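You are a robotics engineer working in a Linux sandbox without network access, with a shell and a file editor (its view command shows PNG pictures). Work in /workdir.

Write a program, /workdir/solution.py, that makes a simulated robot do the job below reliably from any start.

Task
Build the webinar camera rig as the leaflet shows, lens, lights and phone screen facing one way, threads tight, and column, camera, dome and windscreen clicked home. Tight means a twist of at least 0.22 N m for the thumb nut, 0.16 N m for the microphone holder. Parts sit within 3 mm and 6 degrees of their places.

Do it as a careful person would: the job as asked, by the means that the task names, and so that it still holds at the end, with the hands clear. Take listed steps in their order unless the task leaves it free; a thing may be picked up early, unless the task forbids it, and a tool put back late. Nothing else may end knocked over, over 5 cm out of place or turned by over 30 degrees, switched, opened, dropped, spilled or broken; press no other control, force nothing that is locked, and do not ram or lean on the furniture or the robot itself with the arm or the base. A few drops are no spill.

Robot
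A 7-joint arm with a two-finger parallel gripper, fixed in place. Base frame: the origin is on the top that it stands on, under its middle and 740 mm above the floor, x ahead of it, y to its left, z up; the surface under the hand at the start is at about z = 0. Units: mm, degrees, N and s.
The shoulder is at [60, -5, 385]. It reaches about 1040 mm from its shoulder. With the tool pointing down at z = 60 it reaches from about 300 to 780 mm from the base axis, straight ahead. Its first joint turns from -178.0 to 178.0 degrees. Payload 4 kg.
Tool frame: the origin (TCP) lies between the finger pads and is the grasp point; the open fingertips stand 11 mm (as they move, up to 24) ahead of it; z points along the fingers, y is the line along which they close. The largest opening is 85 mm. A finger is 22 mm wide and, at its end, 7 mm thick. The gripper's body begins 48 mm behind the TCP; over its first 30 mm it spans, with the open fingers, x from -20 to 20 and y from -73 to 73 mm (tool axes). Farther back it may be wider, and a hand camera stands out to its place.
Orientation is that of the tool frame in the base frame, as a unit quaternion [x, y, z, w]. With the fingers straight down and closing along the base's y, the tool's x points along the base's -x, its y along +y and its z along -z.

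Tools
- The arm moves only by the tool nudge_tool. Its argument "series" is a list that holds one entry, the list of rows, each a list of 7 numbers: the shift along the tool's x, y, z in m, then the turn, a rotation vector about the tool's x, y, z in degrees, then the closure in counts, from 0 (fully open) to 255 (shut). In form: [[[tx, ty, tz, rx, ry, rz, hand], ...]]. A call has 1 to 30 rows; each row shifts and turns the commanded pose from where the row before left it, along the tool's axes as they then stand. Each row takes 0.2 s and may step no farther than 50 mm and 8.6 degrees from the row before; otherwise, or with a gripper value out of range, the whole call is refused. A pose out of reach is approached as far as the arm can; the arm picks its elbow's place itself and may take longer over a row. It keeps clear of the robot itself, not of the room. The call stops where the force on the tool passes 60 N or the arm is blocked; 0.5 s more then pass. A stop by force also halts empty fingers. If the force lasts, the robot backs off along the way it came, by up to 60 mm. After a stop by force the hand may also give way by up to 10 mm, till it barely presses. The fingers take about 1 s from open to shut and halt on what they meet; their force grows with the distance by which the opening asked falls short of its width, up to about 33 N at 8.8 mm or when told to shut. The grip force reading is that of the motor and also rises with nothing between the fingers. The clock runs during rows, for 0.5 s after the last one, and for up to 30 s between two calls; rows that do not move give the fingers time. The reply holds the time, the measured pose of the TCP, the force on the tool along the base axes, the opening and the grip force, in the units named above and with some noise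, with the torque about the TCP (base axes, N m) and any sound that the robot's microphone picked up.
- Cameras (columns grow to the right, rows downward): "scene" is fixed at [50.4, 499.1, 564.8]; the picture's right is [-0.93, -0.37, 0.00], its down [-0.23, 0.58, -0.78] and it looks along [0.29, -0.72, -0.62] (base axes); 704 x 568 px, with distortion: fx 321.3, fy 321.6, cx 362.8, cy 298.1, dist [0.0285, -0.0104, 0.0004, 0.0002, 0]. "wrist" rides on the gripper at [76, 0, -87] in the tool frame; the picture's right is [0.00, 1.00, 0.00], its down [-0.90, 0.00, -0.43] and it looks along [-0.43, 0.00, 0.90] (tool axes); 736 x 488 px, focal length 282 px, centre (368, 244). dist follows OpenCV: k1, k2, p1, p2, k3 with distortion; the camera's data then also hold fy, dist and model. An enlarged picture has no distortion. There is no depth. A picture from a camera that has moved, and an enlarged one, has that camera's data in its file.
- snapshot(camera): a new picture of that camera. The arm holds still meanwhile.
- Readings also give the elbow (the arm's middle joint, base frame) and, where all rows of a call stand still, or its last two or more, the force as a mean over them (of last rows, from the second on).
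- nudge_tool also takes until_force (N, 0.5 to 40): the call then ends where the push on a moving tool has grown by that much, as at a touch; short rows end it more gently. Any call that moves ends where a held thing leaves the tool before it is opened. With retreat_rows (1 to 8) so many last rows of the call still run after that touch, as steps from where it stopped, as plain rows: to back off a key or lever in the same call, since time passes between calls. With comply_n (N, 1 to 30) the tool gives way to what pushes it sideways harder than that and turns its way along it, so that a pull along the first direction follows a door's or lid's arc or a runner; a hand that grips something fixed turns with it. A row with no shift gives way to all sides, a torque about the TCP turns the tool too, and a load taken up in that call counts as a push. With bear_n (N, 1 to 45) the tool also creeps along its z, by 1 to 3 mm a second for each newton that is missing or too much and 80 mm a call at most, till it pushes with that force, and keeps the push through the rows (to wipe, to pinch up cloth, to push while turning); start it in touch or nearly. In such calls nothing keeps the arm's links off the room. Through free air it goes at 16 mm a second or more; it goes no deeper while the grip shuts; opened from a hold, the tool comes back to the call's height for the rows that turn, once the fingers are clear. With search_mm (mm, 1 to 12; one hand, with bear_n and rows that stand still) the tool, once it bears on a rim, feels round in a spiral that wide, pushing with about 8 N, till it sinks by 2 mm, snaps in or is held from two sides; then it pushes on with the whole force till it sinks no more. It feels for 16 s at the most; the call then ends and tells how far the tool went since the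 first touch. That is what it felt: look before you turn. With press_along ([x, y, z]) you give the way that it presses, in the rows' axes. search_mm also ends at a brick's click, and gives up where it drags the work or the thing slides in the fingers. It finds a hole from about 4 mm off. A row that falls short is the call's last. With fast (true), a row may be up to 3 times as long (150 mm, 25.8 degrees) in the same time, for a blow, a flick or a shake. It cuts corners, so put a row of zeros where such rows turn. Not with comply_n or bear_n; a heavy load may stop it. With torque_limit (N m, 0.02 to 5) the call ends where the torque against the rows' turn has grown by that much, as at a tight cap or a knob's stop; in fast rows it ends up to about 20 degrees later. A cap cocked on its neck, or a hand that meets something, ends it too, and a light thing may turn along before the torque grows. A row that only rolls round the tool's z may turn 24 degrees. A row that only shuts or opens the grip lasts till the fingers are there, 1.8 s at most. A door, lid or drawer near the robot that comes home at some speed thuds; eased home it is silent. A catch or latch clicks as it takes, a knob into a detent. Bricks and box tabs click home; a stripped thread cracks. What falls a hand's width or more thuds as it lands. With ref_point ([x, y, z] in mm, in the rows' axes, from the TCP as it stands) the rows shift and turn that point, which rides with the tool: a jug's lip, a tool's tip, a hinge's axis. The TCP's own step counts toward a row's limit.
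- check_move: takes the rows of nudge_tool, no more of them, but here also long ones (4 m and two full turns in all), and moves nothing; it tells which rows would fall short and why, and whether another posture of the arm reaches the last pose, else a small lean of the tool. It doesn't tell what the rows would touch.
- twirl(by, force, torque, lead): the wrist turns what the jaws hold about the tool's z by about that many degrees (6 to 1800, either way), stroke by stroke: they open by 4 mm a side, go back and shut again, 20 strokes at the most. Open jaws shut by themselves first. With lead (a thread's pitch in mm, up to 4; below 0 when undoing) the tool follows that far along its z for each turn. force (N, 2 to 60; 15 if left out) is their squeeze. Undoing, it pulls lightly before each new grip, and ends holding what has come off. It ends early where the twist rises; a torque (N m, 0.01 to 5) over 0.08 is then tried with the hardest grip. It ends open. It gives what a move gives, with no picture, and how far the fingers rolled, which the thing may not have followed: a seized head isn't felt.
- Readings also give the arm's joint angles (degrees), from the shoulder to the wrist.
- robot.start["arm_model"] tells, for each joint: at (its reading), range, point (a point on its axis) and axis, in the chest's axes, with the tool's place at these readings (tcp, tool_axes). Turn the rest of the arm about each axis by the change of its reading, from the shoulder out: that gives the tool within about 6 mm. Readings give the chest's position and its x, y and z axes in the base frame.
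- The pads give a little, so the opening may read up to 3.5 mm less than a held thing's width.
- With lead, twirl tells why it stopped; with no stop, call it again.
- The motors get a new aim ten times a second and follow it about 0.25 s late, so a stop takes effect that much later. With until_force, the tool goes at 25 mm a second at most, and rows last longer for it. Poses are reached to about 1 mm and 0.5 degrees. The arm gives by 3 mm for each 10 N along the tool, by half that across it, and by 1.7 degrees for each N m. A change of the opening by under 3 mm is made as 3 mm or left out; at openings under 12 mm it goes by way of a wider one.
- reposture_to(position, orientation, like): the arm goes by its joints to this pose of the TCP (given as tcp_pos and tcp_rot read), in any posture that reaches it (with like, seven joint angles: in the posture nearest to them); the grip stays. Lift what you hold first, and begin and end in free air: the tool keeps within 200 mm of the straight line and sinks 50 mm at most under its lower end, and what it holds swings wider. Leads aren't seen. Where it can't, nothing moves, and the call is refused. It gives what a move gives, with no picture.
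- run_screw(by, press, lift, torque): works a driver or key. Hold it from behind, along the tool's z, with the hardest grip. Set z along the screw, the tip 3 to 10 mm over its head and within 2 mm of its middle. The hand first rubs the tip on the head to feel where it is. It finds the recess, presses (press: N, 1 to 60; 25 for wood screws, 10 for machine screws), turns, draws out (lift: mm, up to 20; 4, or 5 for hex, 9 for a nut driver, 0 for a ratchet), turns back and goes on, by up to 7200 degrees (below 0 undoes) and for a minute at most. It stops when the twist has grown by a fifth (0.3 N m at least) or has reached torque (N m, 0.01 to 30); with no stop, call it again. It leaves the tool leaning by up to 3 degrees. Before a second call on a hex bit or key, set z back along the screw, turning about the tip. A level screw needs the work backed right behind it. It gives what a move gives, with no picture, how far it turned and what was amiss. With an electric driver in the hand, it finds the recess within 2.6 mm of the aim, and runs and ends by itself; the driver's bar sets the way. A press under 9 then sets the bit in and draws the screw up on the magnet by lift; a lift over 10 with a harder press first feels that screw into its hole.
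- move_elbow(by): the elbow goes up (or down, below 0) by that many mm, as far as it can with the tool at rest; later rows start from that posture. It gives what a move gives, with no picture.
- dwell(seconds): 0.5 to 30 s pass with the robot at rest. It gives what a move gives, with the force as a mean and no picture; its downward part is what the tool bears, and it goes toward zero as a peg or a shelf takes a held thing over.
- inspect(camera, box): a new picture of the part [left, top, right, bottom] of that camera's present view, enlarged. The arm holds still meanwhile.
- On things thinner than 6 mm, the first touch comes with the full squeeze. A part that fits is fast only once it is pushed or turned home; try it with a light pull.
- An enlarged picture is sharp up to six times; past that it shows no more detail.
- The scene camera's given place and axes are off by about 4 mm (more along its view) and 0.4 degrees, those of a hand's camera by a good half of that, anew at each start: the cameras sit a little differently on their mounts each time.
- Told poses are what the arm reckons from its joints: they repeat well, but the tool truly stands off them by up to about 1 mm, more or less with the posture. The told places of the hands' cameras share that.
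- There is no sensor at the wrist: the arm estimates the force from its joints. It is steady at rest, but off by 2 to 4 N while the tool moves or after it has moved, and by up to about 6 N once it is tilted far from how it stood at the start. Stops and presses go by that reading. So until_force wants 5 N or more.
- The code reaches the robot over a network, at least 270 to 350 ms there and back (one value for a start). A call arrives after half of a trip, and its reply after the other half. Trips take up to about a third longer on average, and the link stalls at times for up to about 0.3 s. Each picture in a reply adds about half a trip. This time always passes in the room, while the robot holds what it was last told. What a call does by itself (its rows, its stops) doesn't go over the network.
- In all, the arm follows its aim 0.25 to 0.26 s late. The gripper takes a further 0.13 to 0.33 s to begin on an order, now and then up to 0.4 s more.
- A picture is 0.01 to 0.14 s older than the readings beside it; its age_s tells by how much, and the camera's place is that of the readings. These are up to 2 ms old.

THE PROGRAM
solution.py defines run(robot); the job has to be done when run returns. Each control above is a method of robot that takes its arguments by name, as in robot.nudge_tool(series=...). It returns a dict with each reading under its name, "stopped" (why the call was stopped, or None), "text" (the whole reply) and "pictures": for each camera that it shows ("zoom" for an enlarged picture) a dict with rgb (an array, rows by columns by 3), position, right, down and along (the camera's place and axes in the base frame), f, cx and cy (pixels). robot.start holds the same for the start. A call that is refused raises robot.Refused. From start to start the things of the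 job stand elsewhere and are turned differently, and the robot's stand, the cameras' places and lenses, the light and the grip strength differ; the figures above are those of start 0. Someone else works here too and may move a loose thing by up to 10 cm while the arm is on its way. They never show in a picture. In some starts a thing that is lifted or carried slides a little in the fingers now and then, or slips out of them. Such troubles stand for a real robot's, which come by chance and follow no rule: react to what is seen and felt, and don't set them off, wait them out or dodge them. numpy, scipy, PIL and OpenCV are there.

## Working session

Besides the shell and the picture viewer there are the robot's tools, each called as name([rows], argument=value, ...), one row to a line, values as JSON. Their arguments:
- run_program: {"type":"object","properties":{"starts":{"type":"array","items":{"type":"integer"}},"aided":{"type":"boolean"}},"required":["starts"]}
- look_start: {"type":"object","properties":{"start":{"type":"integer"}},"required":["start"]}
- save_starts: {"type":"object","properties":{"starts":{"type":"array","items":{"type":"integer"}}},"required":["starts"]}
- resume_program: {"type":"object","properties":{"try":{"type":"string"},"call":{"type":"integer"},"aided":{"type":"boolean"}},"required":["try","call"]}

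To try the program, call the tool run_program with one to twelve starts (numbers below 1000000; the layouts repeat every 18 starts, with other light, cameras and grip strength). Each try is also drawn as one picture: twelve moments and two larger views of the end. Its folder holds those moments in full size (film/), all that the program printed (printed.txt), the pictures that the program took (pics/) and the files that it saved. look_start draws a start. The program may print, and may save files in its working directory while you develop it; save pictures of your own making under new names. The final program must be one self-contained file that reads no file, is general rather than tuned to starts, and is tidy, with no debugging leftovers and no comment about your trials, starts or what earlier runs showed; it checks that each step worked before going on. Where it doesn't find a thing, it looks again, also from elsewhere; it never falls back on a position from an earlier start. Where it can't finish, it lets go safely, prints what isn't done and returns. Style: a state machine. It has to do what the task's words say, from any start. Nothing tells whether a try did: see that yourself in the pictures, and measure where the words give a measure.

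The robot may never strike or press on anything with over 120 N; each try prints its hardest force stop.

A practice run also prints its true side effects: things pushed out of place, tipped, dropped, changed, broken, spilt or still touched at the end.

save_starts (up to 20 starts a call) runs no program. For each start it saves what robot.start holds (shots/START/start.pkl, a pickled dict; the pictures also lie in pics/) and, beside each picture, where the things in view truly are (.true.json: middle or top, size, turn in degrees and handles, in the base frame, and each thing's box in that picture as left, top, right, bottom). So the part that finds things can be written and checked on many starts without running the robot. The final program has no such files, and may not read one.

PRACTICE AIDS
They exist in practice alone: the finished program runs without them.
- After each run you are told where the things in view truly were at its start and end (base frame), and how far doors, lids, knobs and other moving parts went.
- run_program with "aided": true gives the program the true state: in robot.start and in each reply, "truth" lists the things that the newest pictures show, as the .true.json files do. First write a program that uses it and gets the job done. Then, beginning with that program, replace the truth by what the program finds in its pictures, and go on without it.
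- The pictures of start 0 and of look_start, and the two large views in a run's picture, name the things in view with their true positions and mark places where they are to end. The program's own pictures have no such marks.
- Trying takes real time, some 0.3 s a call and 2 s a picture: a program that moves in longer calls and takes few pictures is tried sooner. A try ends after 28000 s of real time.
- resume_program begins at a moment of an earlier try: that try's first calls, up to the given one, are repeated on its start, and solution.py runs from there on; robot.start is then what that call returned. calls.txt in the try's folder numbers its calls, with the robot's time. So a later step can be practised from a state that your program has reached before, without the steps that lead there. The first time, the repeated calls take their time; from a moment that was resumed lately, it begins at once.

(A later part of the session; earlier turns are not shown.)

```bash
cd /workdir; cat src/i_motion.py src/c_parts.py src/d_hand.py
```

```text
# ------------------------------------------------------------------ motion

class Trouble(Exception):
    """A step didn't go as it should."""


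class NoWay(Trouble):
    """The arm finds no way from where it is."""


class Refusal(Trouble):
    """The robot refused a call."""


WIDE_WAY, NARROW_WAY = 15.0, 7.0  # the gap that a way should keep, and that it must


def densify(waypoints, mm=25.0, degrees=7.0):
    path = []
    for A, B in zip(waypoints, waypoints[1:]):
        count = int(max(np.linalg.norm(B[:3, 3] - A[:3, 3]) / mm, turn_between(A, B) / degrees)) + 1
        path.extend(blend(A, B, np.arange(1, count + 1) / count))


def closure_for(opening):
    return int(np.clip(round(255 * (1 - opening / FULL_OPENING)), 0, 255))


class Arm:
    """The robot's controls, in poses of the base frame."""

    def __init__(self, robot):
        self.robot, self.kin, self.mount = robot, Kinematics(robot.start), Mount()
        self.closure, self.load, self.sounds = 0, None, set()
        self.entered = self.wary = False
        self.note(robot.start)
        self.home = self.tool

    def note(self, reply):
        self.reply = reply
        self.tool = pose(Rotation.from_quat(reply["tcp_rot"]).as_matrix(), reply["tcp_pos"])
        self.q = np.array(reply["joint angles"], float)
        self.opening, self.force = reply["opening"], np.array(reply["ft_force"], float)
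        return reply

    def call(self, control, **arguments):
        try:
            reply = getattr(self.robot, control)(**arguments)
        except self.robot.Refused as refusal:
            raise Refusal(f"{control} was refused: {refusal}") from None
        self.sounds.update(re.findall(r"\w+", " ".join(re.findall(r"heard: (.*)", reply["text"]))))
        if "tcp_pos" in reply:
            self.note(reply)
        if self.load and "left the tool" in (reply.get("stopped") or ""):
            raise Trouble("the part has left the fingers")
        return reply

    def glide(self, path, **options):
        """Moves through the poses, one row each; ends early at a stop."""
        rows, before = [], self.tool
        for T in path:
            step = inverse(before) @ T
            rows.append([*(step[:3, 3] / 1000).tolist(),
                         *Rotation.from_matrix(step[:3, :3]).as_rotvec(degrees=True).tolist(), self.closure])
            before = T
        for first in range(0, len(rows), 30):
            if self.call("nudge_tool", series=[rows[first:first + 30]], **options)["stopped"]:
                break
        return self.reply

    def straight(self, *goals, mm=25.0, **options):
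        return self.glide(densify([self.tool, *goals], mm), **options)

    def settle(self, goal, mm=0.3, degrees=0.35, tries=3):
        for _ in range(tries):
            if np.linalg.norm(goal[:3, 3] - self.tool[:3, 3]) < mm and turn_between(goal, self.tool) < degrees:
                break
            self.straight(goal)

    def grip(self, opening):
        self.closure = closure_for(opening)
        return self.glide([self.tool])

    def enter(self, tool):
        """Goes the last stretch to a pose among things, feeling its way at the end."""
        self.entered = True
        self.straight(tool @ shift(z=-22))
        self.straight(tool, until_force=9)

    def leave(self):
        self.straight(self.tool @ BACK, mm=15)
        self.entered = False

    def twirl(self, torque):
        """Screws down what is between the fingers; gives the reason why that stopped, if any."""
        stop = self.call("twirl", by=1800, force=20, torque=torque, lead=THREAD_PITCH)["stopped"]
        self.closure = closure_for(self.opening)
        return stop or ""

    def bear(self, newtons, rows=8, **options):
        """Presses straight down."""
        return self.glide([self.tool] * rows, bear_n=newtons, press_along=(-self.tool[2, :3]).tolist(), **options)

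    def ease_off(self):
        """Takes the load off the tool, so that it doesn't spring forward when it lets go."""
        load = self.force[2]
        if load > 3:
            self.straight(moved(self.tool, 0.25 * (load - 2) * Z))

    def gaps(self, room, tools, postures=None):
        """How far the hand, its load and, if its postures are given, the arm stay from everything."""
        boxes = hand_boxes(round(self.opening), round(self.opening))
        gaps = room.hand_gaps(tools, boxes)
        for k, tool in enumerate(tools):
            gaps[k] = min(gaps[k], room.hand_gap(tool, boxes))
            if postures is not None:
                gaps[k] = min(gaps[k], room.arm_gap(self.kin.forward(postures[k])[1]))
            if self.load:
                shape, T = self.load[0], tool @ self.load[1]
                gaps[k] = min(gaps[k], room.thing_gap(shape, T), room.room_gap(apply(T, shape.cloud[::3])))
        return gaps

    def width(self, room, tools, postures):
        """The least gap on a path, but for its ends, where it is enough that the gap widens."""
        def narrowest():
            steps = np.linalg.norm(np.diff(tools[:, :2, 3], axis=0), axis=1) + 2 * turn_between(tools[1:], tools[:-1])
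            way = np.r_[0, np.cumsum(steps)]
            needed = np.minimum(min(gaps[0], 3) - 1 + 0.12 * way, min(gaps[-1], 3) - 1 + 0.12 * (way[-1] - way))
            return gaps[gaps < needed].min(initial=WIDE_WAY)

        gaps = self.gaps(room, tools, postures)
        tight = np.flatnonzero(gaps[1:] + gaps[:-1] < 27)
        if len(tight) and narrowest() > NARROW_WAY:
            finer = np.concatenate([blend(tools[k], tools[k + 1], (0.25, 0.5, 0.75)) for k in tight])
            places = np.repeat(tight + 1, 3)
            tools, gaps = np.insert(tools, places, finer, 0), np.insert(gaps, places, self.gaps(room, finer))
        return narrowest()

    def gate(self, tool, room):
        """The pose, drawn back along the fingers as far as it takes for the way up to be free."""
        for back in (0, 40, 80, 120):
            gaps = self.gaps(room, pose(None, np.arange(0, 230, 15)[:, None] * Z) @ tool @ shift(z=-back))
            if gaps.min() > min(gaps[0] - 2, 12):
                return tool @ shift(z=-back) if back else tool
        return tool

    def raised(self, tool, height, righting):
        """The pose, lifted to a height, turned downward by some degrees and drawn in as far as the arm's reach asks."""
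        down = swing(tool[:3, 2], -Z) * min(1, righting / (angle(tool[:3, 2], -Z) + 1e-6))
        T = moved(turned_about(tool, tool[:3, 3], down), max(0, height - tool[2, 3]) * Z)
        wrist = T[:3, 3] - self.kin.hand * T[:3, 2] - self.kin.shoulder
        reach = max(self.kin.upper + self.kin.fore - 15, np.linalg.norm(wrist - T[:3, 3] + tool[:3, 3]))
        excess = np.linalg.norm(wrist[:2]) - np.sqrt(max(reach ** 2 - wrist[2] ** 2, 1))
        return moved(T, -max(excess, 0) * unit(wrist * (1, 1, 0)))

    def crossing(self, start, end, q_end):
        """A straight way between two poses on which the tool turns as it would going by the joints."""
        count = int(max(np.abs(q_end - self.q).max() / 7, np.linalg.norm(end[:3, 3] - start[:3, 3]) / 40)) + 1
        shares = np.linspace(0, 1, count + 1)
        path = np.array([self.kin.forward(self.q + s * (q_end - self.q))[0] for s in shares])
        path[:, :3, :3] = blend(np.eye(4), end @ inverse(path[-1]), shares)[:, :3, :3] @ path[:, :3, :3]
        path[:, :3, 3] = start[:3, 3] + shares[:, None] * (end[:3, 3] - start[:3, 3])
        return list(path[1:])

    def ends(self, goal, then):
        """Postures at the goal from which the path `then` can be followed, the handiest first."""
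        postures, costs = (a[0] for a in self.kin.postures(goal[None]))
        costs = costs + np.abs(postures - self.q).max(1) / 150
        found = []
        for k in np.argsort(costs)[:np.isfinite(costs).sum()]:
            path = self.kin.follow(postures[k], [goal, *then])
            if path is not None:
                found.append(path[0])
            if len(found) == 3:
                break
        return found

    def ways(self, goal, room, then, floor):
        """Ways to a pose, the simpler and lower ones first: the tool's poses, the postures, and how to go."""
        ends, gates = self.ends(goal, then), [(self.gate(self.tool, room), self.gate(goal, room))]
        if gates[0][0] is not self.tool or gates[0][1] is not goal:
            gates.append((self.tool, goal))
        lowest = max(min(self.tool[2, 3], goal[2, 3]), floor)
        heights = [lowest] + [h for h in range(70, 480, 40) if h > lowest + 15]
        tilt = max(angle(T[:3, 2], -Z) for T in (self.tool, goal))
        rightings = [degrees for degrees in (0, 30, 70) if degrees < tilt + 15]
        for by, righting, q_end, (first, last), height in itertools.product(
                (self.way_by_rows, self.way_by_joints), rightings, ends, gates, heights):
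            up, down = [self.tool, first, self.raised(first, height, righting)], [self.raised(last, height, righting), last, goal]
            if way := by(up, down, q_end, then):
                yield way

    def travel(self, goal, room, then=(), floor=0):
        """Goes to a pose, in a posture that also serves the path `then`: by the first wide way, else by the widest."""
        widest, go = NARROW_WAY, None
        for tools, postures, going in self.ways(goal, room, then, floor):
            width = self.width(room, tools, postures)
            if width > widest + (go is not None):
                widest, go = width, going
            if widest > WIDE_WAY - 1:
                break
        if go is None or not go():
            return False
        self.wary = bool(self.reply["stopped"]) or np.linalg.norm(goal[:3, 3] - self.tool[:3, 3]) > 6
        if self.wary:
            raise Trouble(f"the arm fell short on its way ({self.reply['stopped']})")
        return True

    def withdraw(self, room):
        """Goes back to where the arm began, high over everything."""
        for _ in range(3):
            if self.travel(self.home, room, floor=OVER_ALL_PARTS):
                break
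            self.straight(self.raised(self.tool @ shift(z=-15), self.tool[2, 3] + 40, 15), until_force=8)

    def caution(self):
        """After a knock the next way is gone by feel."""
        return {"until_force": 14} if self.wary else {}

    def way_by_rows(self, up, down, q_end, then):
        path = densify([*up, *self.crossing(up[-1], down[0], q_end), *down[1:]])
        path = np.concatenate([up[:1], path])
        postures = self.kin.follow(self.q, [*path, *then])
        if postures is None or np.abs(postures[:, 2]).max() > max(abs(self.q[2]), abs(q_end[2])) + 35:
            return None
        bend = np.abs(postures[:, 5])
        if bend.min() < min(10, bend[0] - 1, bend[-1] - 1):
            return None

        def go():
            return self.glide([*thinned(path, *((35, 7) if self.load else (48, 8.4))), down[-1], down[-1]], **self.caution())

        return path, postures, go

    def way_by_joints(self, up, down, q_end, then):
        out, into = (np.concatenate([stretch[:1], densify(stretch)]) for stretch in (up, down))
        rising, falling = self.kin.follow(self.q, out), self.kin.follow(q_end, into[::-1])
        if rising is None or falling is None:
            return None
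        between = np.linspace(rising[-1], falling[-1], int(np.abs(falling[-1] - rising[-1]).max() / 4) + 2)
        tools = np.array([self.kin.forward(q)[0] for q in between])
        if tools[:, 2, 3].min() < min(up[-1][2, 3], down[0][2, 3]) - 40:
            return None

        def go():
            if np.allclose(up[-1], self.tool) or not self.straight(*up[1:], mm=35, **self.caution())["stopped"]:
                try:
                    self.call("reposture_to", position=down[0][:3, 3].tolist(), like=falling[-1].tolist(),
                              orientation=Rotation.from_matrix(down[0][:3, :3]).as_quat().tolist())
                except Refusal:
                    return False
            return self.reply["stopped"] or self.straight(*down[1:], down[-1], down[-1], mm=35, **self.caution())

        return np.concatenate([out, tools, into]), np.concatenate([rising, between, falling[::-1]]), go

    def view_from(self, tool):
        """A view without a picture, to tell what the hand camera would see."""
        eye = tool @ EYE
        blank = dict(self.robot.start["pictures"]["wrist"], position=eye[:3, 3], right=eye[:3, 0], down=eye[:3, 1],
                     along=eye[:3, 2])
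        return View(blank, tool, self.opening, self.mount)

    def photograph(self, points=None, tiles=1):
        """A picture; if points are given an enlarged one of these, joined from up to so many tiles."""
        if points is None:
            return View(self.call("snapshot", camera="wrist")["pictures"]["wrist"], self.tool, self.opening, self.mount)
        whole = self.view_from(self.tool)
        pixels = np.clip(whole.project(points)[0], 0, whole.size)
        low, high = pixels.min(0), pixels.max(0)
        grids = [np.array(g) for g in itertools.product((1, 2, 3), repeat=2) if g[0] * g[1] <= tiles]
        zooms = [min(6.0, *(whole.size * (0.92 * g + 0.08) / np.maximum(high - low, 1))) for g in grids]
        best = int(np.argmax([zoom - 0.05 * g.prod() for zoom, g in zip(zooms, grids)]))
        grid, size = grids[best], np.minimum(np.ceil(whole.size / zooms[best]), whole.size)
        extent = np.minimum(size * (0.92 * grid + 0.08), whole.size)
        corner = np.clip((low + high - extent) / 2, 0, whole.size - extent)
        pictures = []
        for cell in itertools.product(*map(range, grid)):
            at = np.floor(corner + (extent - size) * cell / np.maximum(grid - 1, 1))
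            reply = self.call("inspect", camera="wrist", box=[int(v) for v in (*at, *(at + size))])
            pictures.append(reply["pictures"]["zoom"])
        return View(joined(pictures), self.tool, self.opening, self.mount)


def thinned(path, mm, degrees):
    """The path after its first pose, in rows that are as long as is allowed."""
    steps = np.maximum(np.linalg.norm(np.diff(path[:, :3, 3], axis=0), axis=1) / mm,
                       turn_between(path[1:], path[:-1]) / degrees)
    way = np.r_[0, np.cumsum(steps + 1e-6)]
    rows = []
    for mark in np.linspace(0, way[-1], int(way[-1]) + 2)[1:]:
        k = min(np.searchsorted(way, mark), len(way) - 1)
        rows.append(blend(path[k - 1], path[k], [(mark - way[k - 1]) / (way[k] - way[k - 1])])[0])
    return rows


def joined(pictures):
    """One picture from overlapping tiles, their exposures evened out."""
    if len(pictures) == 1:
        return pictures[0]
    centres = np.array([(p["cx"], p["cy"]) for p in pictures])
    height, width = pictures[0]["rgb"].shape[:2]
    size = tuple(int(v) for v in np.ptp(centres, axis=0) + (width, height))
    feather = np.minimum.outer(*(np.minimum(np.arange(n), np.arange(n)[::-1]) + 0.01 for n in (height, width)))
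    total, weights = np.zeros((size[1], size[0], 3), np.float32), np.zeros(size[::-1], np.float32)
    for picture, centre in zip(pictures, centres):
        place = np.column_stack([np.eye(2), centres.max(0) - centre])
        tile = cv2.warpAffine(picture["rgb"].astype(np.float32), place, size, borderMode=cv2.BORDER_REPLICATE)
        weight = cv2.warpAffine(feather.astype(np.float32), place, size)
        both = (weight > 1) & (weights > 1)
        if both.any():
            tile *= np.median((total[both] / weights[both, None] + 1) / (tile[both] + 1), axis=0)
        total += tile * weight[..., None]
        weights += weight
    rgb = np.clip(total / np.maximum(weights, 1e-6)[..., None], 0, 255)
    return dict(pictures[0], rgb=rgb, cx=centres[:, 0].max(), cy=centres[:, 1].max())


def downward_tools(arm, room, point):
    """Tool poses that point straight down at a point, the handiest first."""
    tools = pose(None, point) @ turn(Z, np.arange(0, 360, 15)) @ turn(Y, 180)
    postures, costs = arm.kin.postures(tools)
    costs = np.min(costs + np.abs(postures - arm.q).max(2) / 150, 1)
    boxes = hand_boxes(round(arm.opening), round(arm.opening), sweep=STAND_OFF)
    gaps = np.array([room.hand_gap(moved(tool, 4 * Z), boxes, 8) for tool in tools])
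    costs += 6 * np.square(1 - gaps / 8)
    return tools[np.argsort(costs)[:min(np.isfinite(costs).sum(), 6)]]


def choose_vantage(arm, room, points, distance, earlier=(), steepest=50):
    """Tool poses from which the hand camera sees the points, and from another side than before."""
    target, rays = points.mean(0), sphere_points(260)
    rays = rays[angle(rays, -Z) < steepest]
    aim = unit(np.array([0, -0.3, 1]))
    eyes = np.array([turned_about(pose(None, target), target, swing(aim, ray)) for ray in rays])
    eyes = (eyes[:, None] @ turn(aim, np.arange(0, 360, 20)) @ pose(None, -distance * aim)).reshape(-1, 4, 4)
    tools = eyes @ inverse(EYE)
    postures, costs = arm.kin.postures(tools)
    costs = costs + np.abs(postures - arm.q).max(2) / 90 + turn_between(tools, arm.tool)[:, None] / 120
    sight = unit(eyes[:, :3, 3] - target)
    cost = costs.min(1) + np.square(angle(sight, Z) / (45 if earlier else 22)) + np.square(angle(tools[:, :3, 2], -Z) / 70)
    for eye in earlier:
        cost += 8 * np.square(np.maximum(1 - angle(sight, eye - target) / 48, 0))
    blank = arm.view_from(inverse(EYE))
    pixels = blank.project(apply(inverse(eyes), (points[:, None] + points).reshape(-1, 3) / 2))[0]
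    cost += 25 * (1 - np.mean(blank.in_frame(pixels) * sample(blank.free, pixels), 1))
    for k in np.argsort(cost)[:min(np.isfinite(cost).sum(), 200)]:
        clear_from = min(np.linalg.norm(points - target, axis=1).max() + 25, 0.9 * distance)
        line = target + np.linspace(clear_from, distance, 16)[:, None] * sight[k]
        if np.linalg.norm(room.near(line, 25)[::4, None] - line, axis=2).min(initial=99) < 16:
            continue
        if arm.gaps(room, tools[k:k + 1], postures[k, [costs[k].argmin()]])[0] >= 18:
            yield tools[k]


# ------------------------------------------------------------------- parts
# Each part's frame: origin under its middle as built in, z up, the front towards -y.

FORWARD = turn(X, 90)
SHAPES = {
    "base": Shape(
        Box(260, 160, (2, 16), "slate"), Box(38, 38, (16, 36), "black").at(0, 45),
        Lathe([(4, 16), (4, 25.8), (3, 27)], "metal").at(-85, -40),
        Box(20.8, 20.8, (8, 36)).at(0, 45), Box(80, 26, (7, 16)).at(80, -40), gap=3, skin_gap=7),
    "holder": Shape(rod(16.7, 0, 40, "teal"), rod(11.7, 16, 40), rod(4.3, 0, 12)),
    "column": Shape(
        Box(20, 20, (0, 120), "metal"), Box(35.6, 35.6, (120, 124), "metal"), Box(14, 14, (124, 132), "metal"),
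        Lathe([(4, 132), (4, 154), (3.2, 155)], "metal")),
    "crossbar": Shape(
        Box(270, 30, (0, 10), "blue"), Box(40, (-75, -15), (0, 10), "blue"),
        Box(22, 22, (10, 18), "black").at(-115), Box(22, 22, (10, 18), "black").at(115),
        Box(14.8, 14.8, (0, 10)), Box(12.6, 12.6, (0, 10)).at(0, -58),
        Box(11, 11, (0, 18)).at(-115), Box(11, 11, (0, 18)).at(115), gap=2.5, skin_gap=5),
    "washer": Shape(rod(14, 0, 5, "white"), rod(4.5, 0, 5), skin_gap=3),
    "nut": Shape(rod(16.7, 4, 18, "orange"), rod(9, 0, 4, "orange"), rod(4.3, 0, 18)),
    "camera": Shape(
        RoundedBox(58, 34, (9, 49), 4, "black"), Box(12, 12, (0, 9), "metal"),
        Lathe([(3.6, 49), (3.6, 55), (2.6, 56)], "metal"),
        rod(16, 17, 25, "metal", shift(z=29) @ FORWARD), rod(14.5, 25, 32, "metal", shift(z=29) @ FORWARD)),
    "dome": Shape(Lathe([(8.9, 0), (8.9, 18.2), (4.9, 23)], "red"), rod(3.7, 0, 9), gap=1.5, skin_gap=3),
    "light": Shape(
        Box(74, (-2, 12), (23, 73), "black"), Box(74, 24, (17, 23), "black"), Box(10, 10, (0, 17), "metal"),
        *(Box(5, (-12, -2), (23, 73), "black").at(x) for x in (-34.5, 34.5)),
        *(Box(5, (-12, -7.6), (23, 73), "black").at(x) for x in (-29.5, 29.5)),
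        Box(59.6, (-2, -1), (24.7, 71.2), "lamp"), seams=True),
    "diffuser": Shape(Box(61.8, 4.2, (0, 66), "cream")),
    "cradle": Shape(Box(78, 24, (0, 34), "green"), Box(67.8, 10.8, (9, 34))),
    "microphone": Shape(rod(11, 0, 61, "metal"), Lathe([(9.5, 61), (9.5, 85.7), (7.5, 88)], "black")),
    "phone": Shape(Box(65.6, 8.8, (0, 134), "pink"), Box(64.2, (-4.4, -4), (1, 133), "black"),
                   rod(2.6, 4, 4.5, "metal", shift(z=130) @ FORWARD), gap=3, skin_gap=6),
    "windscreen": Shape(Lathe([(18, 0), (18, 26), (16, 35.5), (3, 41)], "yellow"), rod(9.8, 0, 26)),
}


# The board's frame: origin on the desk under its middle, turned like the base on it.
BOARD_HALF, BOARD_TOP = np.array([410, 165]), 8.0
JOB_HALF_WIDTH, JOB_BACK = 560, 590  # the walls and other people's things lie beyond
BASE_ON_BOARD = shift(0, 45, BOARD_TOP)
MAT = Shape(Box(*2 * BOARD_HALF, (0, BOARD_TOP), "mat"), gap=8, skin_gap=20)
POCKETS = [((-300, 90), 23.4, 23.4, 20), ((-200, 90), 21.4, 21.4, 22), ((-210, -15), 13.4, 13.4, 10),
           ((210, -30), 11.4, 11.4, 18), ((320, -30), 11.4, 11.4, 18), ((210, -120), 63.4, 5.6, 22),
           ((320, -120), 63.4, 5.6, 22), ((320, 85), 67.6, 10.8, 22)]
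RACK = Shape(
    *(Box(w + 12, d + 12, (8, 8 + h), "wood").at(*at) for at, w, d, h in POCKETS),
    *(Box(w, d, (8, 8 + h)).at(*at) for at, w, d, h in POCKETS),
    *(Box(10, 44, (8, 20), "wood").at(x, -82) for x in (-60, 60)), Box(48, 10, (8, 20), "wood").at(0, -122),
    *(rod(3, 8, 11, "wood").at(*at) for at in ((-300, -20), (-330, -115), (-260, -115))),
    rod(3, 8, 21, "wood").at(-190, -115), gap=2.5)
SHAPES["leaflet"] = Shape(Box(420, (0, 3), (4, 306), "paper"), gap=8, skin_gap=12)
LEAFLET_LEAN = turn(X, -30)
# Where on the board the kit keeps its parts.
HOMES = {"crossbar": [shift(0, -82, 20)], "washer": [shift(-190, -115, 16)], "phone": [shift(320, 85, 8)],
         "diffuser": [shift(x, -120, 8) for x in (210, 320)], "light": [shift(x, -30, 9) for x in (210, 320)],
         "camera": [shift(-210, -15, 9)], "column": [shift(-200, 90, 8)], "microphone": [shift(-300, 90, 8)]}
RACKED = ("crossbar", "washer", "phone", "diffuser")


# -------------------------------------------------------------------- hand

FULL_OPENING = 85.0
EYE = shift(76, 0, -87) @ turn(Y, -25.55) @ turn(Z, 90)


def fingertip(opening):
    """How far the fingertips stand ahead of the TCP; the linkage swings them forward as it shuts."""
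    return np.sqrt(57.15 ** 2 - (opening / 2 - 5.5) ** 2) - 33


def finger_boxes(opening):
    half, tip = opening / 2, fingertip(opening)
    boxes = []
    for side in (1, -1):
        for width, inner, outer, back, front in ((22, 0, 7.5, -38, 0), (22, 0, 13.5, -42, -5), (34, -2, 32, -56, -41)):
            boxes.append(Box(width, sorted((side * (half + inner), side * (half + outer))),
                             (tip + back, tip + front), "hand"))
    return boxes + [Box(40, 2 * min(73, half + 52), (tip - 72, tip - 56), "hand"),
                    Box(40, 146, (-100, tip - 72), "hand")]


BODY_BOXES = [Box(78, 84, (-205, -97), "hand"), Box(92, 92, (-330, -205), "hand"),
              Box((-58, -28), 44, (-136, -84), "hand"), Box((30, 102), 30, (-132, -83), "hand"),
              Box((30, 84), 96, (-177, -137), "hand")]


def screening_boxes(opening):
    """What of the hand stands in its camera's way: between the knuckles there is a gap."""
    tip, inner = fingertip(opening), np.clip(opening / 2 - 2, 1, 12)
    return finger_boxes(opening)[:-2] + [Box(40, 146, (-100, tip - 68), "hand")] + [
        Box(40, span, (tip - 72, tip - 56), "hand") for span in ((inner, 73), (-73, -inner))]


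@functools.cache
def fingers(opening):
    return Shape(*screening_boxes(opening), gap=30, skin_gap=60)


class PadLines:
    """The lines of the fully open fingers that stand out in the hand camera's pictures."""

    ENDS = np.array([[(-11, 42.5, -25), (-11, 42.5, 4)], [(-6, 42.5, 10.2), (5, 42.5, 10.2)],
                     [(11, 43, 6.4), (11, 48, 6.4)], [(11, 43.8, -26), (11, 43.8, 4)],
                     [(11, 49, -26), (11, 49, -4)], [(11, 44.5, -27.3), (11, 48.3, -27.3)]])

    def __init__(self):
        ends = np.concatenate([self.ENDS, self.ENDS * (1, -1, 1)]) + (0.7, 0, -0.1)
        self.edge = np.concatenate([np.linspace(a, b, 10) for a, b in ends])
        self.tangent = np.repeat(unit(ends[:, 1] - ends[:, 0]), 10, 0)
```

```bash
cd /workdir; cat src/k_bench.py; cat dev/trace.py; cat dev/build.py dev/log.sh
```

```text
# ------------------------------------------------------- what is known so far

KIT = ["crossbar", "phone", "diffuser", "diffuser", "washer", "holder", "nut", "windscreen", "dome", "cradle",
       "camera", "light", "light", "column", "microphone"]
# Stretches of the desk in the board's frame: middle, half size, and the distance and number of looks they take.
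ZONES = {"left": ((-290, 0), (200, 220), 480, 3), "middle": ((0, 0), (170, 220), 430, 2),
         "right": ((280, 0), (190, 220), 460, 3)}
USUAL_SIDE = {"phone": "right", "diffuser": "right", "light": "right", "cradle": "right"}
LEAFLET_PLACE = shift(0, 215)
UNSEEN = [(Shape(Box(940, 440, (0, 100), "any"), gap=30, skin_gap=30), np.eye(4)),
          (Shape(Box(70, 12, (0, 145), "any")), HOMES["phone"][0]),
          (Shape(Box(560, (0, 30), (0, 300), "any"), gap=20, skin_gap=20), LEAFLET_PLACE @ shift(0, -15) @ LEAFLET_LEAN)]
LEAFLET_AND_RIM = Shape(Box(444, (0, 2), (-10, 318), "paper"), gap=100, skin_gap=100)
AT_HOME = 0.3  # the least score of a part in the rack
GLIMPSED, SEEN = 0.37, 0.47  # the least agreement of a fit from afar and from near
OVER_ALL_PARTS = 170


class Thing:
    def __init__(self, kind):
        self.kind, self.pose, self.views, self.shunned = kind, None, [], collections.Counter()
        self.last_seen, self.searches = None, 0
        self.racked = self.offered = self.clicked = self.tight = False

    @property
    def shape(self):
        return SHAPES[self.kind]

    @property
    def middle(self):
        return apply(self.pose, self.shape.middle)

    def frame(self, margin):
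        return apply(self.pose, self.shape.box(margin))

    def doubt(self):
        """Has it looked at afresh before it is taken."""
        self.views, self.racked, self.offered = [], False, False

    def lose(self):
        self.pose, self.last_seen = None, self.middle

    def shun(self, move):
        """Makes the way of taking it that went wrong less likely next time."""
        self.shunned[move.index] += 5


class Bench:
    """Where the board and all things stand, and the ways of finding that out."""

    def __init__(self, arm):
        self.arm, self.board, self.cast = arm, None, None
        self.base, self.leaflet = Thing("base"), Thing("leaflet")
        self.parts = [Thing(kind) for kind in KIT]

    def standing(self, *but):
        things = [t for t in (self.base, self.leaflet, *self.parts) if t.pose is not None and t not in but]
        return [(RACK, self.board)] + [(t.shape, t.pose) for t in things]

    def room(self, *but):
        return Room(self.board, self.standing(*but))

    def relief(self, thing, level):
        """The relief of all else that reaches down to some height."""
        others = self.standing(self.leaflet, thing)
        return Relief(self.board, [(shape, T) for shape, T in others if apply(T, shape.box())[:, 2].min() < level])

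    def evidence(self, views, point):
        return [Evidence(v, mat_grey(v, self.board, self.cast), np.linalg.norm(v.eye - point)) for v in views]

    def go_and_look(self, room, points, distance, earlier=(), tiles=1):
        """A picture of the points from a side that is unlike the earlier ones."""
        floor = OVER_ALL_PARTS if any(t.pose is None for t in self.parts) else 0
        for farther, steepest in ((1, 50), (1.3, 65), (1.7, 65)):
            tools = choose_vantage(self.arm, room, points, farther * distance, [v.eye for v in earlier], steepest)
            for tool in itertools.islice(tools, 5):
                if self.arm.travel(tool, room, floor=floor):
                    return self.arm.photograph(points, tiles)
        raise NoWay("no place to look from")

    def look_over(self, zone, room):
        middle, half, distance, count = ZONES[zone]
        points, views = apply(self.board, np.r_[middle, 25] + CORNERS * np.r_[half, 25] * (0.88, 0.88, 1)), []
        for _ in range(count):
            views.append(self.go_and_look(room, points, distance, views, tiles=2))
        return views

    def scene(self):
        return straightened(self.arm.call("snapshot", camera="scene")["pictures"]["scene"])

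    def place_board(self):
        """Finds the board roughly, from where the hand is and if need be from around there."""
        arm, pictures = self.arm, self.arm.robot.start["pictures"]
        views, start = [straightened(pictures["scene"]), View(pictures["wrist"], arm.tool, arm.opening, arm.mount)], arm.tool
        for swivel in (25, -25, None):
            self.board, merit = find_board(views)
            if merit > 1.2:
                return
            if swivel:
                arm.straight(turn(Z, swivel) @ moved(start, 60 * Z))
                views = [self.scene(), arm.photograph()]
        raise Trouble("the board isn't to be seen")

    def survey(self):
        self.place_board()
        arm, unseen = self.arm, Room(self.board, [(shape, self.board @ T) for shape, T in UNSEEN])
        order = sorted(ZONES, key=lambda z: ZONES[z][0][0], reverse=apply(inverse(self.board), arm.tool[:3, 3])[0] > 0)
        seen, wide = {}, []
        for zone in order:
            seen[zone] = self.look_over(zone, unseen)
            wide.append(self.scene())
            if zone == "middle":
                wide.append(self.go_and_look(unseen, apply(self.board @ LEAFLET_PLACE, CORNERS * (330, 90, 120) + (0, 50, 120)), 480))
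        self.take_stock(seen, wide)
        if any(t.pose is None for t in self.parts):
            self.look_everywhere()

    def take_stock(self, seen, wide):
        views = sum(seen.values(), [])
        self.arm.mount.set(rough_mount(views))
        self.board = calibrate(views, find_board(views[::2], self.board)[0], LANDMARKS)
        greys = np.array([mat_grey(v, self.board, None) for v in views])
        self.cast = np.median(greys - greys.mean(1, keepdims=True), 0)
        self.base.pose = self.board @ BASE_ON_BOARD
        place = self.board @ LEAFLET_PLACE
        rough = find_leaflet(self.evidence(wide, place[:3, 3]), place, 150)[0]
        self.leaflet.pose = refine(self.leaflet.shape, rough, views + wide, (12, 8, 5, 3), leeway([15, 15, 4], [2, 2, 5]))
        self.identify({side: seen[side] + seen["middle"] for side in ("left", "right")})

    def follow_leaflet(self):
        shape, before = self.leaflet.shape, self.leaflet.pose
        evidence = self.evidence([self.scene()], self.leaflet.middle)
        T, merit = find_leaflet(evidence, before @ inverse(LEAFLET_LEAN), 105)
        far = np.linalg.norm(apply(T, shape.box()) - self.leaflet.frame(0), axis=1).max() > 25
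        if far and merit > max(0.8, scores(shape, before[None], evidence, 6)[0] + 0.25):
            self.leaflet.pose = T

    def identify(self, seen):
        """Looks for every missing part in the views of the board's sides, on its usual side first."""
        evidence = {side: self.evidence(views, apply(self.board, (*ZONES[side][0], 20))) for side, views in seen.items()}
        for usual, thing, side in itertools.product((True, False), self.parts, seen):
            if thing.pose is None and usual == (USUAL_SIDE.get(thing.kind, "left") == side):
                xs = np.sign(ZONES[side][0][0]) * np.arange(-20, 520, 6)
                spots = apply(self.board, list(itertools.product(xs, range(-220, 240, 6), [0])))
                if thing.last_seen is not None and thing.searches % 2:
                    spots = spots[np.linalg.norm((spots - thing.last_seen)[:, :2], axis=1) > 30]
                self.seek(thing, evidence[side], spots)

    def explain(self, evidence, *but):
        for e in evidence:
            e.forget()
            for shape, T in [(MAT, self.board), (STAND, np.eye(4)), (LEAFLET_AND_RIM, self.leaflet.pose), *self.standing(*but)]:
                flat = shape in (MAT, self.base.shape) or (shape is SHAPES["crossbar"] and T[2, 3] > 100)
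                e.explain(shape, T, filled=not flat)

    def seek(self, thing, evidence, spots):
        """Looks for a part where the kit keeps it, then on all the spots."""
        self.explain(evidence, thing)
        shape, taken = thing.shape, [t.middle for t in (self.base, *self.parts) if t.pose is not None]
        homes = [T for T in self.board @ np.reshape(HOMES.get(thing.kind, []), (-1, 4, 4))
                 if np.linalg.norm(apply(T, shape.middle) - taken, axis=1).min() > 15]
        if thing.kind in RACKED and homes:
            merits = scores(shape, np.array(homes), evidence, 1.5)
            if merits.max() > AT_HOME:
                thing.pose, thing.merit, thing.racked = homes[merits.argmax()], merits.max(), True
                return
        behind = apply(inverse(self.leaflet.pose @ inverse(LEAFLET_LEAN)), spots)
        spots = spots[((np.abs(behind[:, 0]) > 210) | (behind[:, 1] < 0)) & (STAND.body.distance(spots * (1, 1, 0) + Z) > 5)]
        levels = [40] + [400] * any(t.pose is not None and t.pose[2, 3] > 100 for t in self.parts)
        T, thing.merit = max((search(thing.kind, evidence, self.relief(thing, level), spots, homes, self.standing(thing))
                              for level in levels), key=lambda found: found[1])
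        for e in evidence:
            e.forget()
        if thing.merit > GLIMPSED:
            thing.pose = T

    def examine(self, thing):
        """Looks at a loose part from two or three sides and fits it afresh; it counts as lost if it isn't there."""
        room, guess, frame, views = self.room(), thing.pose, thing.frame(22), []
        relief, middle = self.relief(thing, max(thing.middle[2], 40)), thing.middle
        spots = middle + np.array(list(itertools.product(range(-20, 21, 4), range(-20, 21, 4), [0])))
        try:
            while len(views) < 3:
                views.append(self.go_and_look(room, frame, 190 + thing.shape.radius, views))
                if len(views) > 1:
                    evidence = self.evidence(views, middle)
                    self.explain(evidence, thing)
                    T, thing.merit = search(thing.kind, evidence, relief, spots, [guess], self.standing(thing))
                    if not GLIMPSED < thing.merit < SEEN + 0.08:
                        break
            if thing.merit > SEEN:
                thing.pose, thing.views = T, views
        finally:
            if not thing.views:
                thing.lose()

    def confirm(self, thing, view):
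        """Whether a new view shows the part where it was; its pose gains from that view."""
        others = self.standing(thing)
        T = refine(thing.shape, thing.pose, [view], (3, 2, 1), leeway(1.5, 3), blockers=others)
        thing.merit = agreement(thing.shape, T, [view], others)
        if thing.merit < GLIMPSED or np.linalg.norm(apply(T, thing.shape.middle) - thing.middle) > 4:
            return False
        thing.views = thing.views[-2:] + [view]
        prior = leeway([1, 1, 0.25], [0.4, 0.4, 0.8]) if thing.racked else leeway(1, 2)
        thing.pose = refine(thing.shape, T, thing.views, (1.5, 1, 0.7), prior, thing.pose, others)
        return True

    @staticmethod
    def track(things, view, point, *blockers):
        """The small shift with which a view shows things that hang together round a point."""
        group = Group([(t.shape, t.pose) for t in things], point, 60)
        return refine(group, np.eye(4), [view], (2.5, 1.5, 1, 0.7), leeway([1, 1, 0.3], [0.1, 0.1, 0.4]), blockers=blockers)

    def look_at_seat(self, thing, seat, depth):
        """Fits a part that should be on its seat, or stuck on the way there; tells whether it is to be seen there."""
        shape, others, prior, foot = thing.shape, self.standing(thing), leeway([1.5, 1.5, 3], 3), np.zeros(3)
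        views = [self.arm.photograph(thing.frame(12), tiles=2)]
        starts = [thing.pose] + [moved(seat, h * Z) for h in np.arange(4, depth + 3, 4)]
        if shape.radius > 60:
            starts += [seat @ turn(axis, degrees) for axis in (X, Y) for degrees in (3.5, -3.5)]
        for _ in range(2):
            views.append(self.go_and_look(self.room(), thing.frame(14), 170 + shape.radius, views, tiles=2))
            seated = refine(shape, seat, views, (2.5, 1.5, 1, 0.7), prior, blockers=others, pivot=foot)
            T, merit = best_fit(shape, seated, starts, views, prior, SLIGHT_LEAD, others, foot)
            thing.merit = merit
            if merit > SEEN:
                thing.pose, thing.views = T, views
                return True
        return False

    def settle(self, thing, seat):
        """Fits a seated part once more, now that its height is known."""
        thing.pose = refine(thing.shape, thing.pose, thing.views, (1, 0.7), leeway([0.7, 0.7, 0.15], [0.5, 0.5, 2]), seat,
                            self.standing(thing), np.zeros(3))
        thing.doubt()

    def look_everywhere(self):
        room = self.room()
        seen = {zone: self.look_over(zone, room) for zone in ZONES}
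        self.identify({side: seen[side] + seen["middle"] for side in ("left", "right")})

    def look_for(self, thing):
        """Looks for a missing part round the place where it was last known, then all over the board."""
        thing.searches += 1
        self.follow_leaflet()
        if thing.last_seen is not None and thing.searches % 3:
            room, near, views = self.room(), np.r_[thing.last_seen[:2], 20], []
            for _ in range(3):
                views.append(self.go_and_look(room, near + CORNERS * (120, 120, 20), 380, views, tiles=2))
            spots = near + np.array(list(itertools.product(range(-135, 136, 5), range(-135, 136, 5), [0])))
            self.seek(thing, self.evidence(views, near), spots)
        if thing.pose is None:
            self.look_everywhere()


# ---- practice-only tracing
import pickle,time,os,json,resource
np.set_printoptions(precision=1,suppress=True,linewidth=200)
_log=open('o.txt','w');_n=[0,0]
def P(*x): _log.write(' '.join(f'{v:.2f}' if isinstance(v,(float,np.floating)) else str(v) for v in x)+'\n');_log.flush()
_print=print
def print(*x): P('!!',*x);_print(*x)
def _d(A,B):
    "B relative to A in world axes"
    return f"{(B-A)[:3,3]}{Rotation.from_matrix(B[:3,:3]@A[:3,:3].T).as_rotvec(degrees=True)}"
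def _ov(name,view,items):
    k=2 if view.size.max()<500 else 1
    im=(255*(view.rgb/255.)**.7).astype(np.uint8).copy()
    for sh,T in items:
        idx=edges_in_view(sh,T,view,[i for i in items if i[1] is not T],most=3000)
        for u in view.project(apply(T,sh.edge[idx]))[0]: cv2.circle(im,(int(u[0]*16),int(u[1]*16)),16,(0,255,0),-1,cv2.LINE_AA,4)
    _n[1]+=1;cv2.imwrite(f'v{_n[1]:03d}_{name}.jpg',im[:,:,::-1],[1,88])
    c=view.told;pickle.dump((dict(rgb=cv2.imencode('.jpg',view.rgb,[1,97])[1],position=c[:3,3],right=c[:3,0],down=c[:3,1],along=c[:3,2],f=view.f,cx=view.centre[0]+.5,cy=view.centre[1]+.5),view.tool,view.opening,view.mount.error,[([k for k in SHAPES if SHAPES[k] is s][0],T) for s,T in items]),open(f'v{_n[1]:03d}.pkl','wb'))
    return _n[1]
def _h(rep):
    s=_S[0]
    return f"h={s.height()+rep['tcp_pos'][2]-s.arm.tool[2,3]:.1f}" if s.held is not None else f"z={rep['tcp_pos'][2]}"
_S=[None]
class Spy:
    def __init__(s,r): s.r=r;s.start=r.start;s.Refused=r.Refused
    def __getattr__(s,name):
        def f(**k):
            if time.time()-_t0>_LIMIT: raise TimeoutError
            rep=getattr(s.r,name)(**k);_n[0]+=1
            if name not in('inspect','snapshot'):
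                o={a:b for a,b in k.items() if a not in('series','position','orientation','like','press_along')}
                extra=[l for l in rep['text'].split('\n') if l.strip() and l.split(':')[0].strip(' 0123456789') not in _KEYS]
                if extra or rep['stopped'] or 'bear_n' in o or name=='twirl':
                    st=(rep['stopped'] or '').replace('the force on the tool changed by as much as was asked; the commanded pose now lies on the row\'s line, as far along as the tool got','TOUCH').replace('; the commanded pose is now the measured one','').replace('it sank and bears again, or is held from two sides','SANK').replace('stopped in ','')
                    P(f"   #{_n[0]} {name[:6]}{list(o.values()) if name!='twirl' else ''} t={rep['time_s']:.0f} {_h(rep)} F={rep['ft_force']}",st,' | '.join(extra).replace('the tool went since the first touch','went')[:250])
            return rep
        return f
_KEYS={"joints allow a turn about the tool's z of",'stopped','stopped in row','time_s','tcp_pos','tcp_rot','ft_force','torque','opening','gripper_force','joint angles','elbow','chest position','chest axes','mean force'}
def _wrap(cls,name,after):
    old=getattr(cls,name)
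    def f(s,*a,**k):
        pre=dict(s.__dict__);pre['poses']={id(x):x.pose for x in a if isinstance(x,Thing)};pre['support']=s.seat() if cls is Builder and s.step else None
        r=None
        try: r=old(s,*a,**k);return r
        finally:
            try: after(s,pre,r,*a)
            except Exception as e: P('trace error',name,repr(e))
    f.__name__=name;setattr(cls,name,f)
def _brd(b,t): return f"{apply(inverse(b.board),t.middle).round()} tilt {angle(t.pose[:3,2],Z):.0f}" if t.pose is not None else 'LOST'
_wrap(Bench,'identify',lambda b,p,r,seen:P('found',[(t.kind[:4],round(float(getattr(t,'merit',0)),2)) for t in b.parts]))
def _pk(v):
    c=v.told;return (dict(rgb=cv2.imencode('.jpg',v.rgb,[1,97])[1],position=c[:3,3],right=c[:3,0],down=c[:3,1],along=c[:3,2],f=v.f,cx=v.centre[0]+.5,cy=v.centre[1]+.5),v.tool)
_wrap(Bench,'take_stock',lambda b,p,r,seen,wide:pickle.dump(({z:[_pk(v) for v in vs] for z,vs in seen.items()},[_pk(v) for v in wide],p['board']),open('survey.pkl','wb')))
def _ex(b,p,r,t):
    P('  examine',t.kind,t.merit,_brd(b,t),_d(p['poses'][id(t)],t.pose) if t.pose is not None else '',[_ov('exam_'+t.kind,v,[(t.shape,t.pose)]) for v in t.views])
_wrap(Bench,'examine',_ex)
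_wrap(Bench,'confirm',lambda b,p,r,t,v:P('  confirm',r,t.merit,_d(p['poses'][id(t)],t.pose),_ov('conf_'+t.kind,v,[(t.shape,t.pose)])))
_wrap(Bench,'follow_leaflet',lambda b,p,r:_lf.append(b.leaflet.pose) or len(_lf)>1 and _lf[-2] is not _lf[-1] and P('  LEAFLET moved',_d(*_lf[-2:])));_lf=[]
_wrap(Bench,'look_for',lambda b,p,r,t:P('  look_for',t.kind,getattr(t,'merit',0),_brd(b,t)))
def _pl(s,p,r):
    m=s.move
    if m: P('  plan','final' if m.final else 'haul' if m.askew else 'rest',m.cost,f"tilt {angle((m.start@m.grasp)[:3,2],-Z):.0f}>{angle((m.end@m.grasp)[:3,2],-Z):.0f} w {m.width:.1f} slack {m.slack} at {m.grasp[:3,3]}",'' if m.final else apply(inverse(s.bench.board),m.end[:3,3]),'cpu',round(time.process_time()))
_wrap(Builder,'plan',_pl)
_fit=fit_held;_last=[None,0]
def fit_held(shape,T,e,*a):
    r=_fit(shape,T,e,*a);_last[:]=e.view,agreement(shape,r[0],[e.view],a[2]),r[1];return r
def _sh(s,p,r,view=None):
    if s.held is not None:
        items=[(s.part.shape,_last[0].tool@s.held)]+([(t.shape,s.drift@t.pose) for t in s.rig.values()] if view else [])
        c=s.part.shape.middle;A,B=p['held']@shift(*c),s.held@shift(*c)
        P('  held'+' SLID'*_last[2],_last[1],'op',s.arm.opening,_d(A,B) if np.linalg.norm((A-B)[:3,3])>.7 or turn_between(A,B)>1.2 else '',_ov('held_'+s.part.kind,_last[0],items))
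_wrap(Builder,'see_held',_sh)
_wrap(Builder,'align',lambda s,p,r:r and P('  aligned: seat moved',(s.drift@s.seat()-s.seat())[:3,3],'off',_d(s.destination(),s.in_hand())))
_wrap(Builder,'insert',lambda s,p,r:r and P('  inserted' if r.__name__=='push_home' else '  NOT IN',_d(s.destination(),s.in_hand()),s.arm.sounds or ''))
def _las(b,p,r,t,seat,depth):
    P('  seat',r,t.merit,_d(seat,t.pose),[_ov('seat_'+t.kind,v,[(t.shape,t.pose)]) for v in (t.views if r else _pics[-3:])])
_wrap(Bench,'look_at_seat',_las)
_photo=Arm.photograph;_pics=[]
def _ph(s,*a,**k):
    _pics[:]=_pics[-3:]+[_photo(s,*a,**k)];return _pics[-1]
Arm.photograph=_ph
def _save(s,p,r):
    P('==',('clear ' if s.clearing else '')+(s.step.name if s.step else 'end'),'call',_n[0],'base',_d(s.bench.board@BASE_ON_BOARD,s.bench.base.pose),'t',s.arm.reply['time_s'],'cpu',round(time.process_time()),'real',round(time.time()-_t0),'MB',resource.getrusage(0).ru_maxrss//1024)
    b=s.bench;things=[b.base,b.leaflet]+b.parts
    pickle.dump((b.board,b.cast,s.arm.mount.error,[(t.pose,t.clicked,t.racked) for t in things],{k:things.index(t) for k,t in s.rig.items()},s.arm.closure),open(f'state{_n[0]}.pkl','wb'))
_wrap(Builder,'choose',_save)
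_t0=time.time();_LIMIT=6000
def run(robot):
    s=Builder(Spy(robot));state=s.survey;_S[0]=s
    if robot.start['time_s']>1:
        b=s.bench;things=[b.base,b.leaflet]+b.parts;path=open('/workdir/dev/resume.txt').read().strip()
        b.board,b.cast,e,L,rig,s.arm.closure=pickle.load(open(path,'rb'));s.arm.mount.set(e);_n[0]=int(path.split('state')[-1][:-4])
        for t,l in zip(things,L): t.pose,t.clicked,t.racked=l
        s.rig={k:things[i] for k,i in rig.items()};state=s.choose
        st0=pickle.load(open('/workdir/shots/0/start.pkl','rb'));robot.start.setdefault('pictures',{}).setdefault('wrist',st0['pictures']['wrist'])
    try: s.run(state)
    except Exception:
        import traceback;P(traceback.format_exc());_print('CRASH')
import glob,sys
s=''.join(open(f).read() for f in sorted(glob.glob('/workdir/src/[a-y]_*.py')))
for f in sys.argv[1:]: s+=open(f).read()
open('/workdir/solution.py','w').write(s); compile(s,'s','exec'); print(s.count('\n'),'lines')
#!/bin/bash
# usage: log.sh RUN_START [from-regex] [to-regex]
sed -n "/${2:-^}/,/${3:-NEVERMATCH}/p" /workdir/runs/${1/_/_start}/o.txt | grep -v -E "held 0.[789][0-9] op [0-9.]*  [0-9]*$|^found" | sed -E 's/\[ +/[/g; s/ +/ /g; s/-0\. /0 /g; s/-0\.\]/0]/g; s/ \]/]/g; s/\. / /g; s/\.\]/]/g; s/ MB [0-9]+//; s/, / /g; s/nudge_//' | sed -E "s#\|? ?stops so far.*##" | grep -v -E "^ #[0-9]+ \[[0-9]*\] t=[0-9]+ [hz]=[-0-9.]+ F=\[[^]]*\] *$" | cut -c1-${W:-170}
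```

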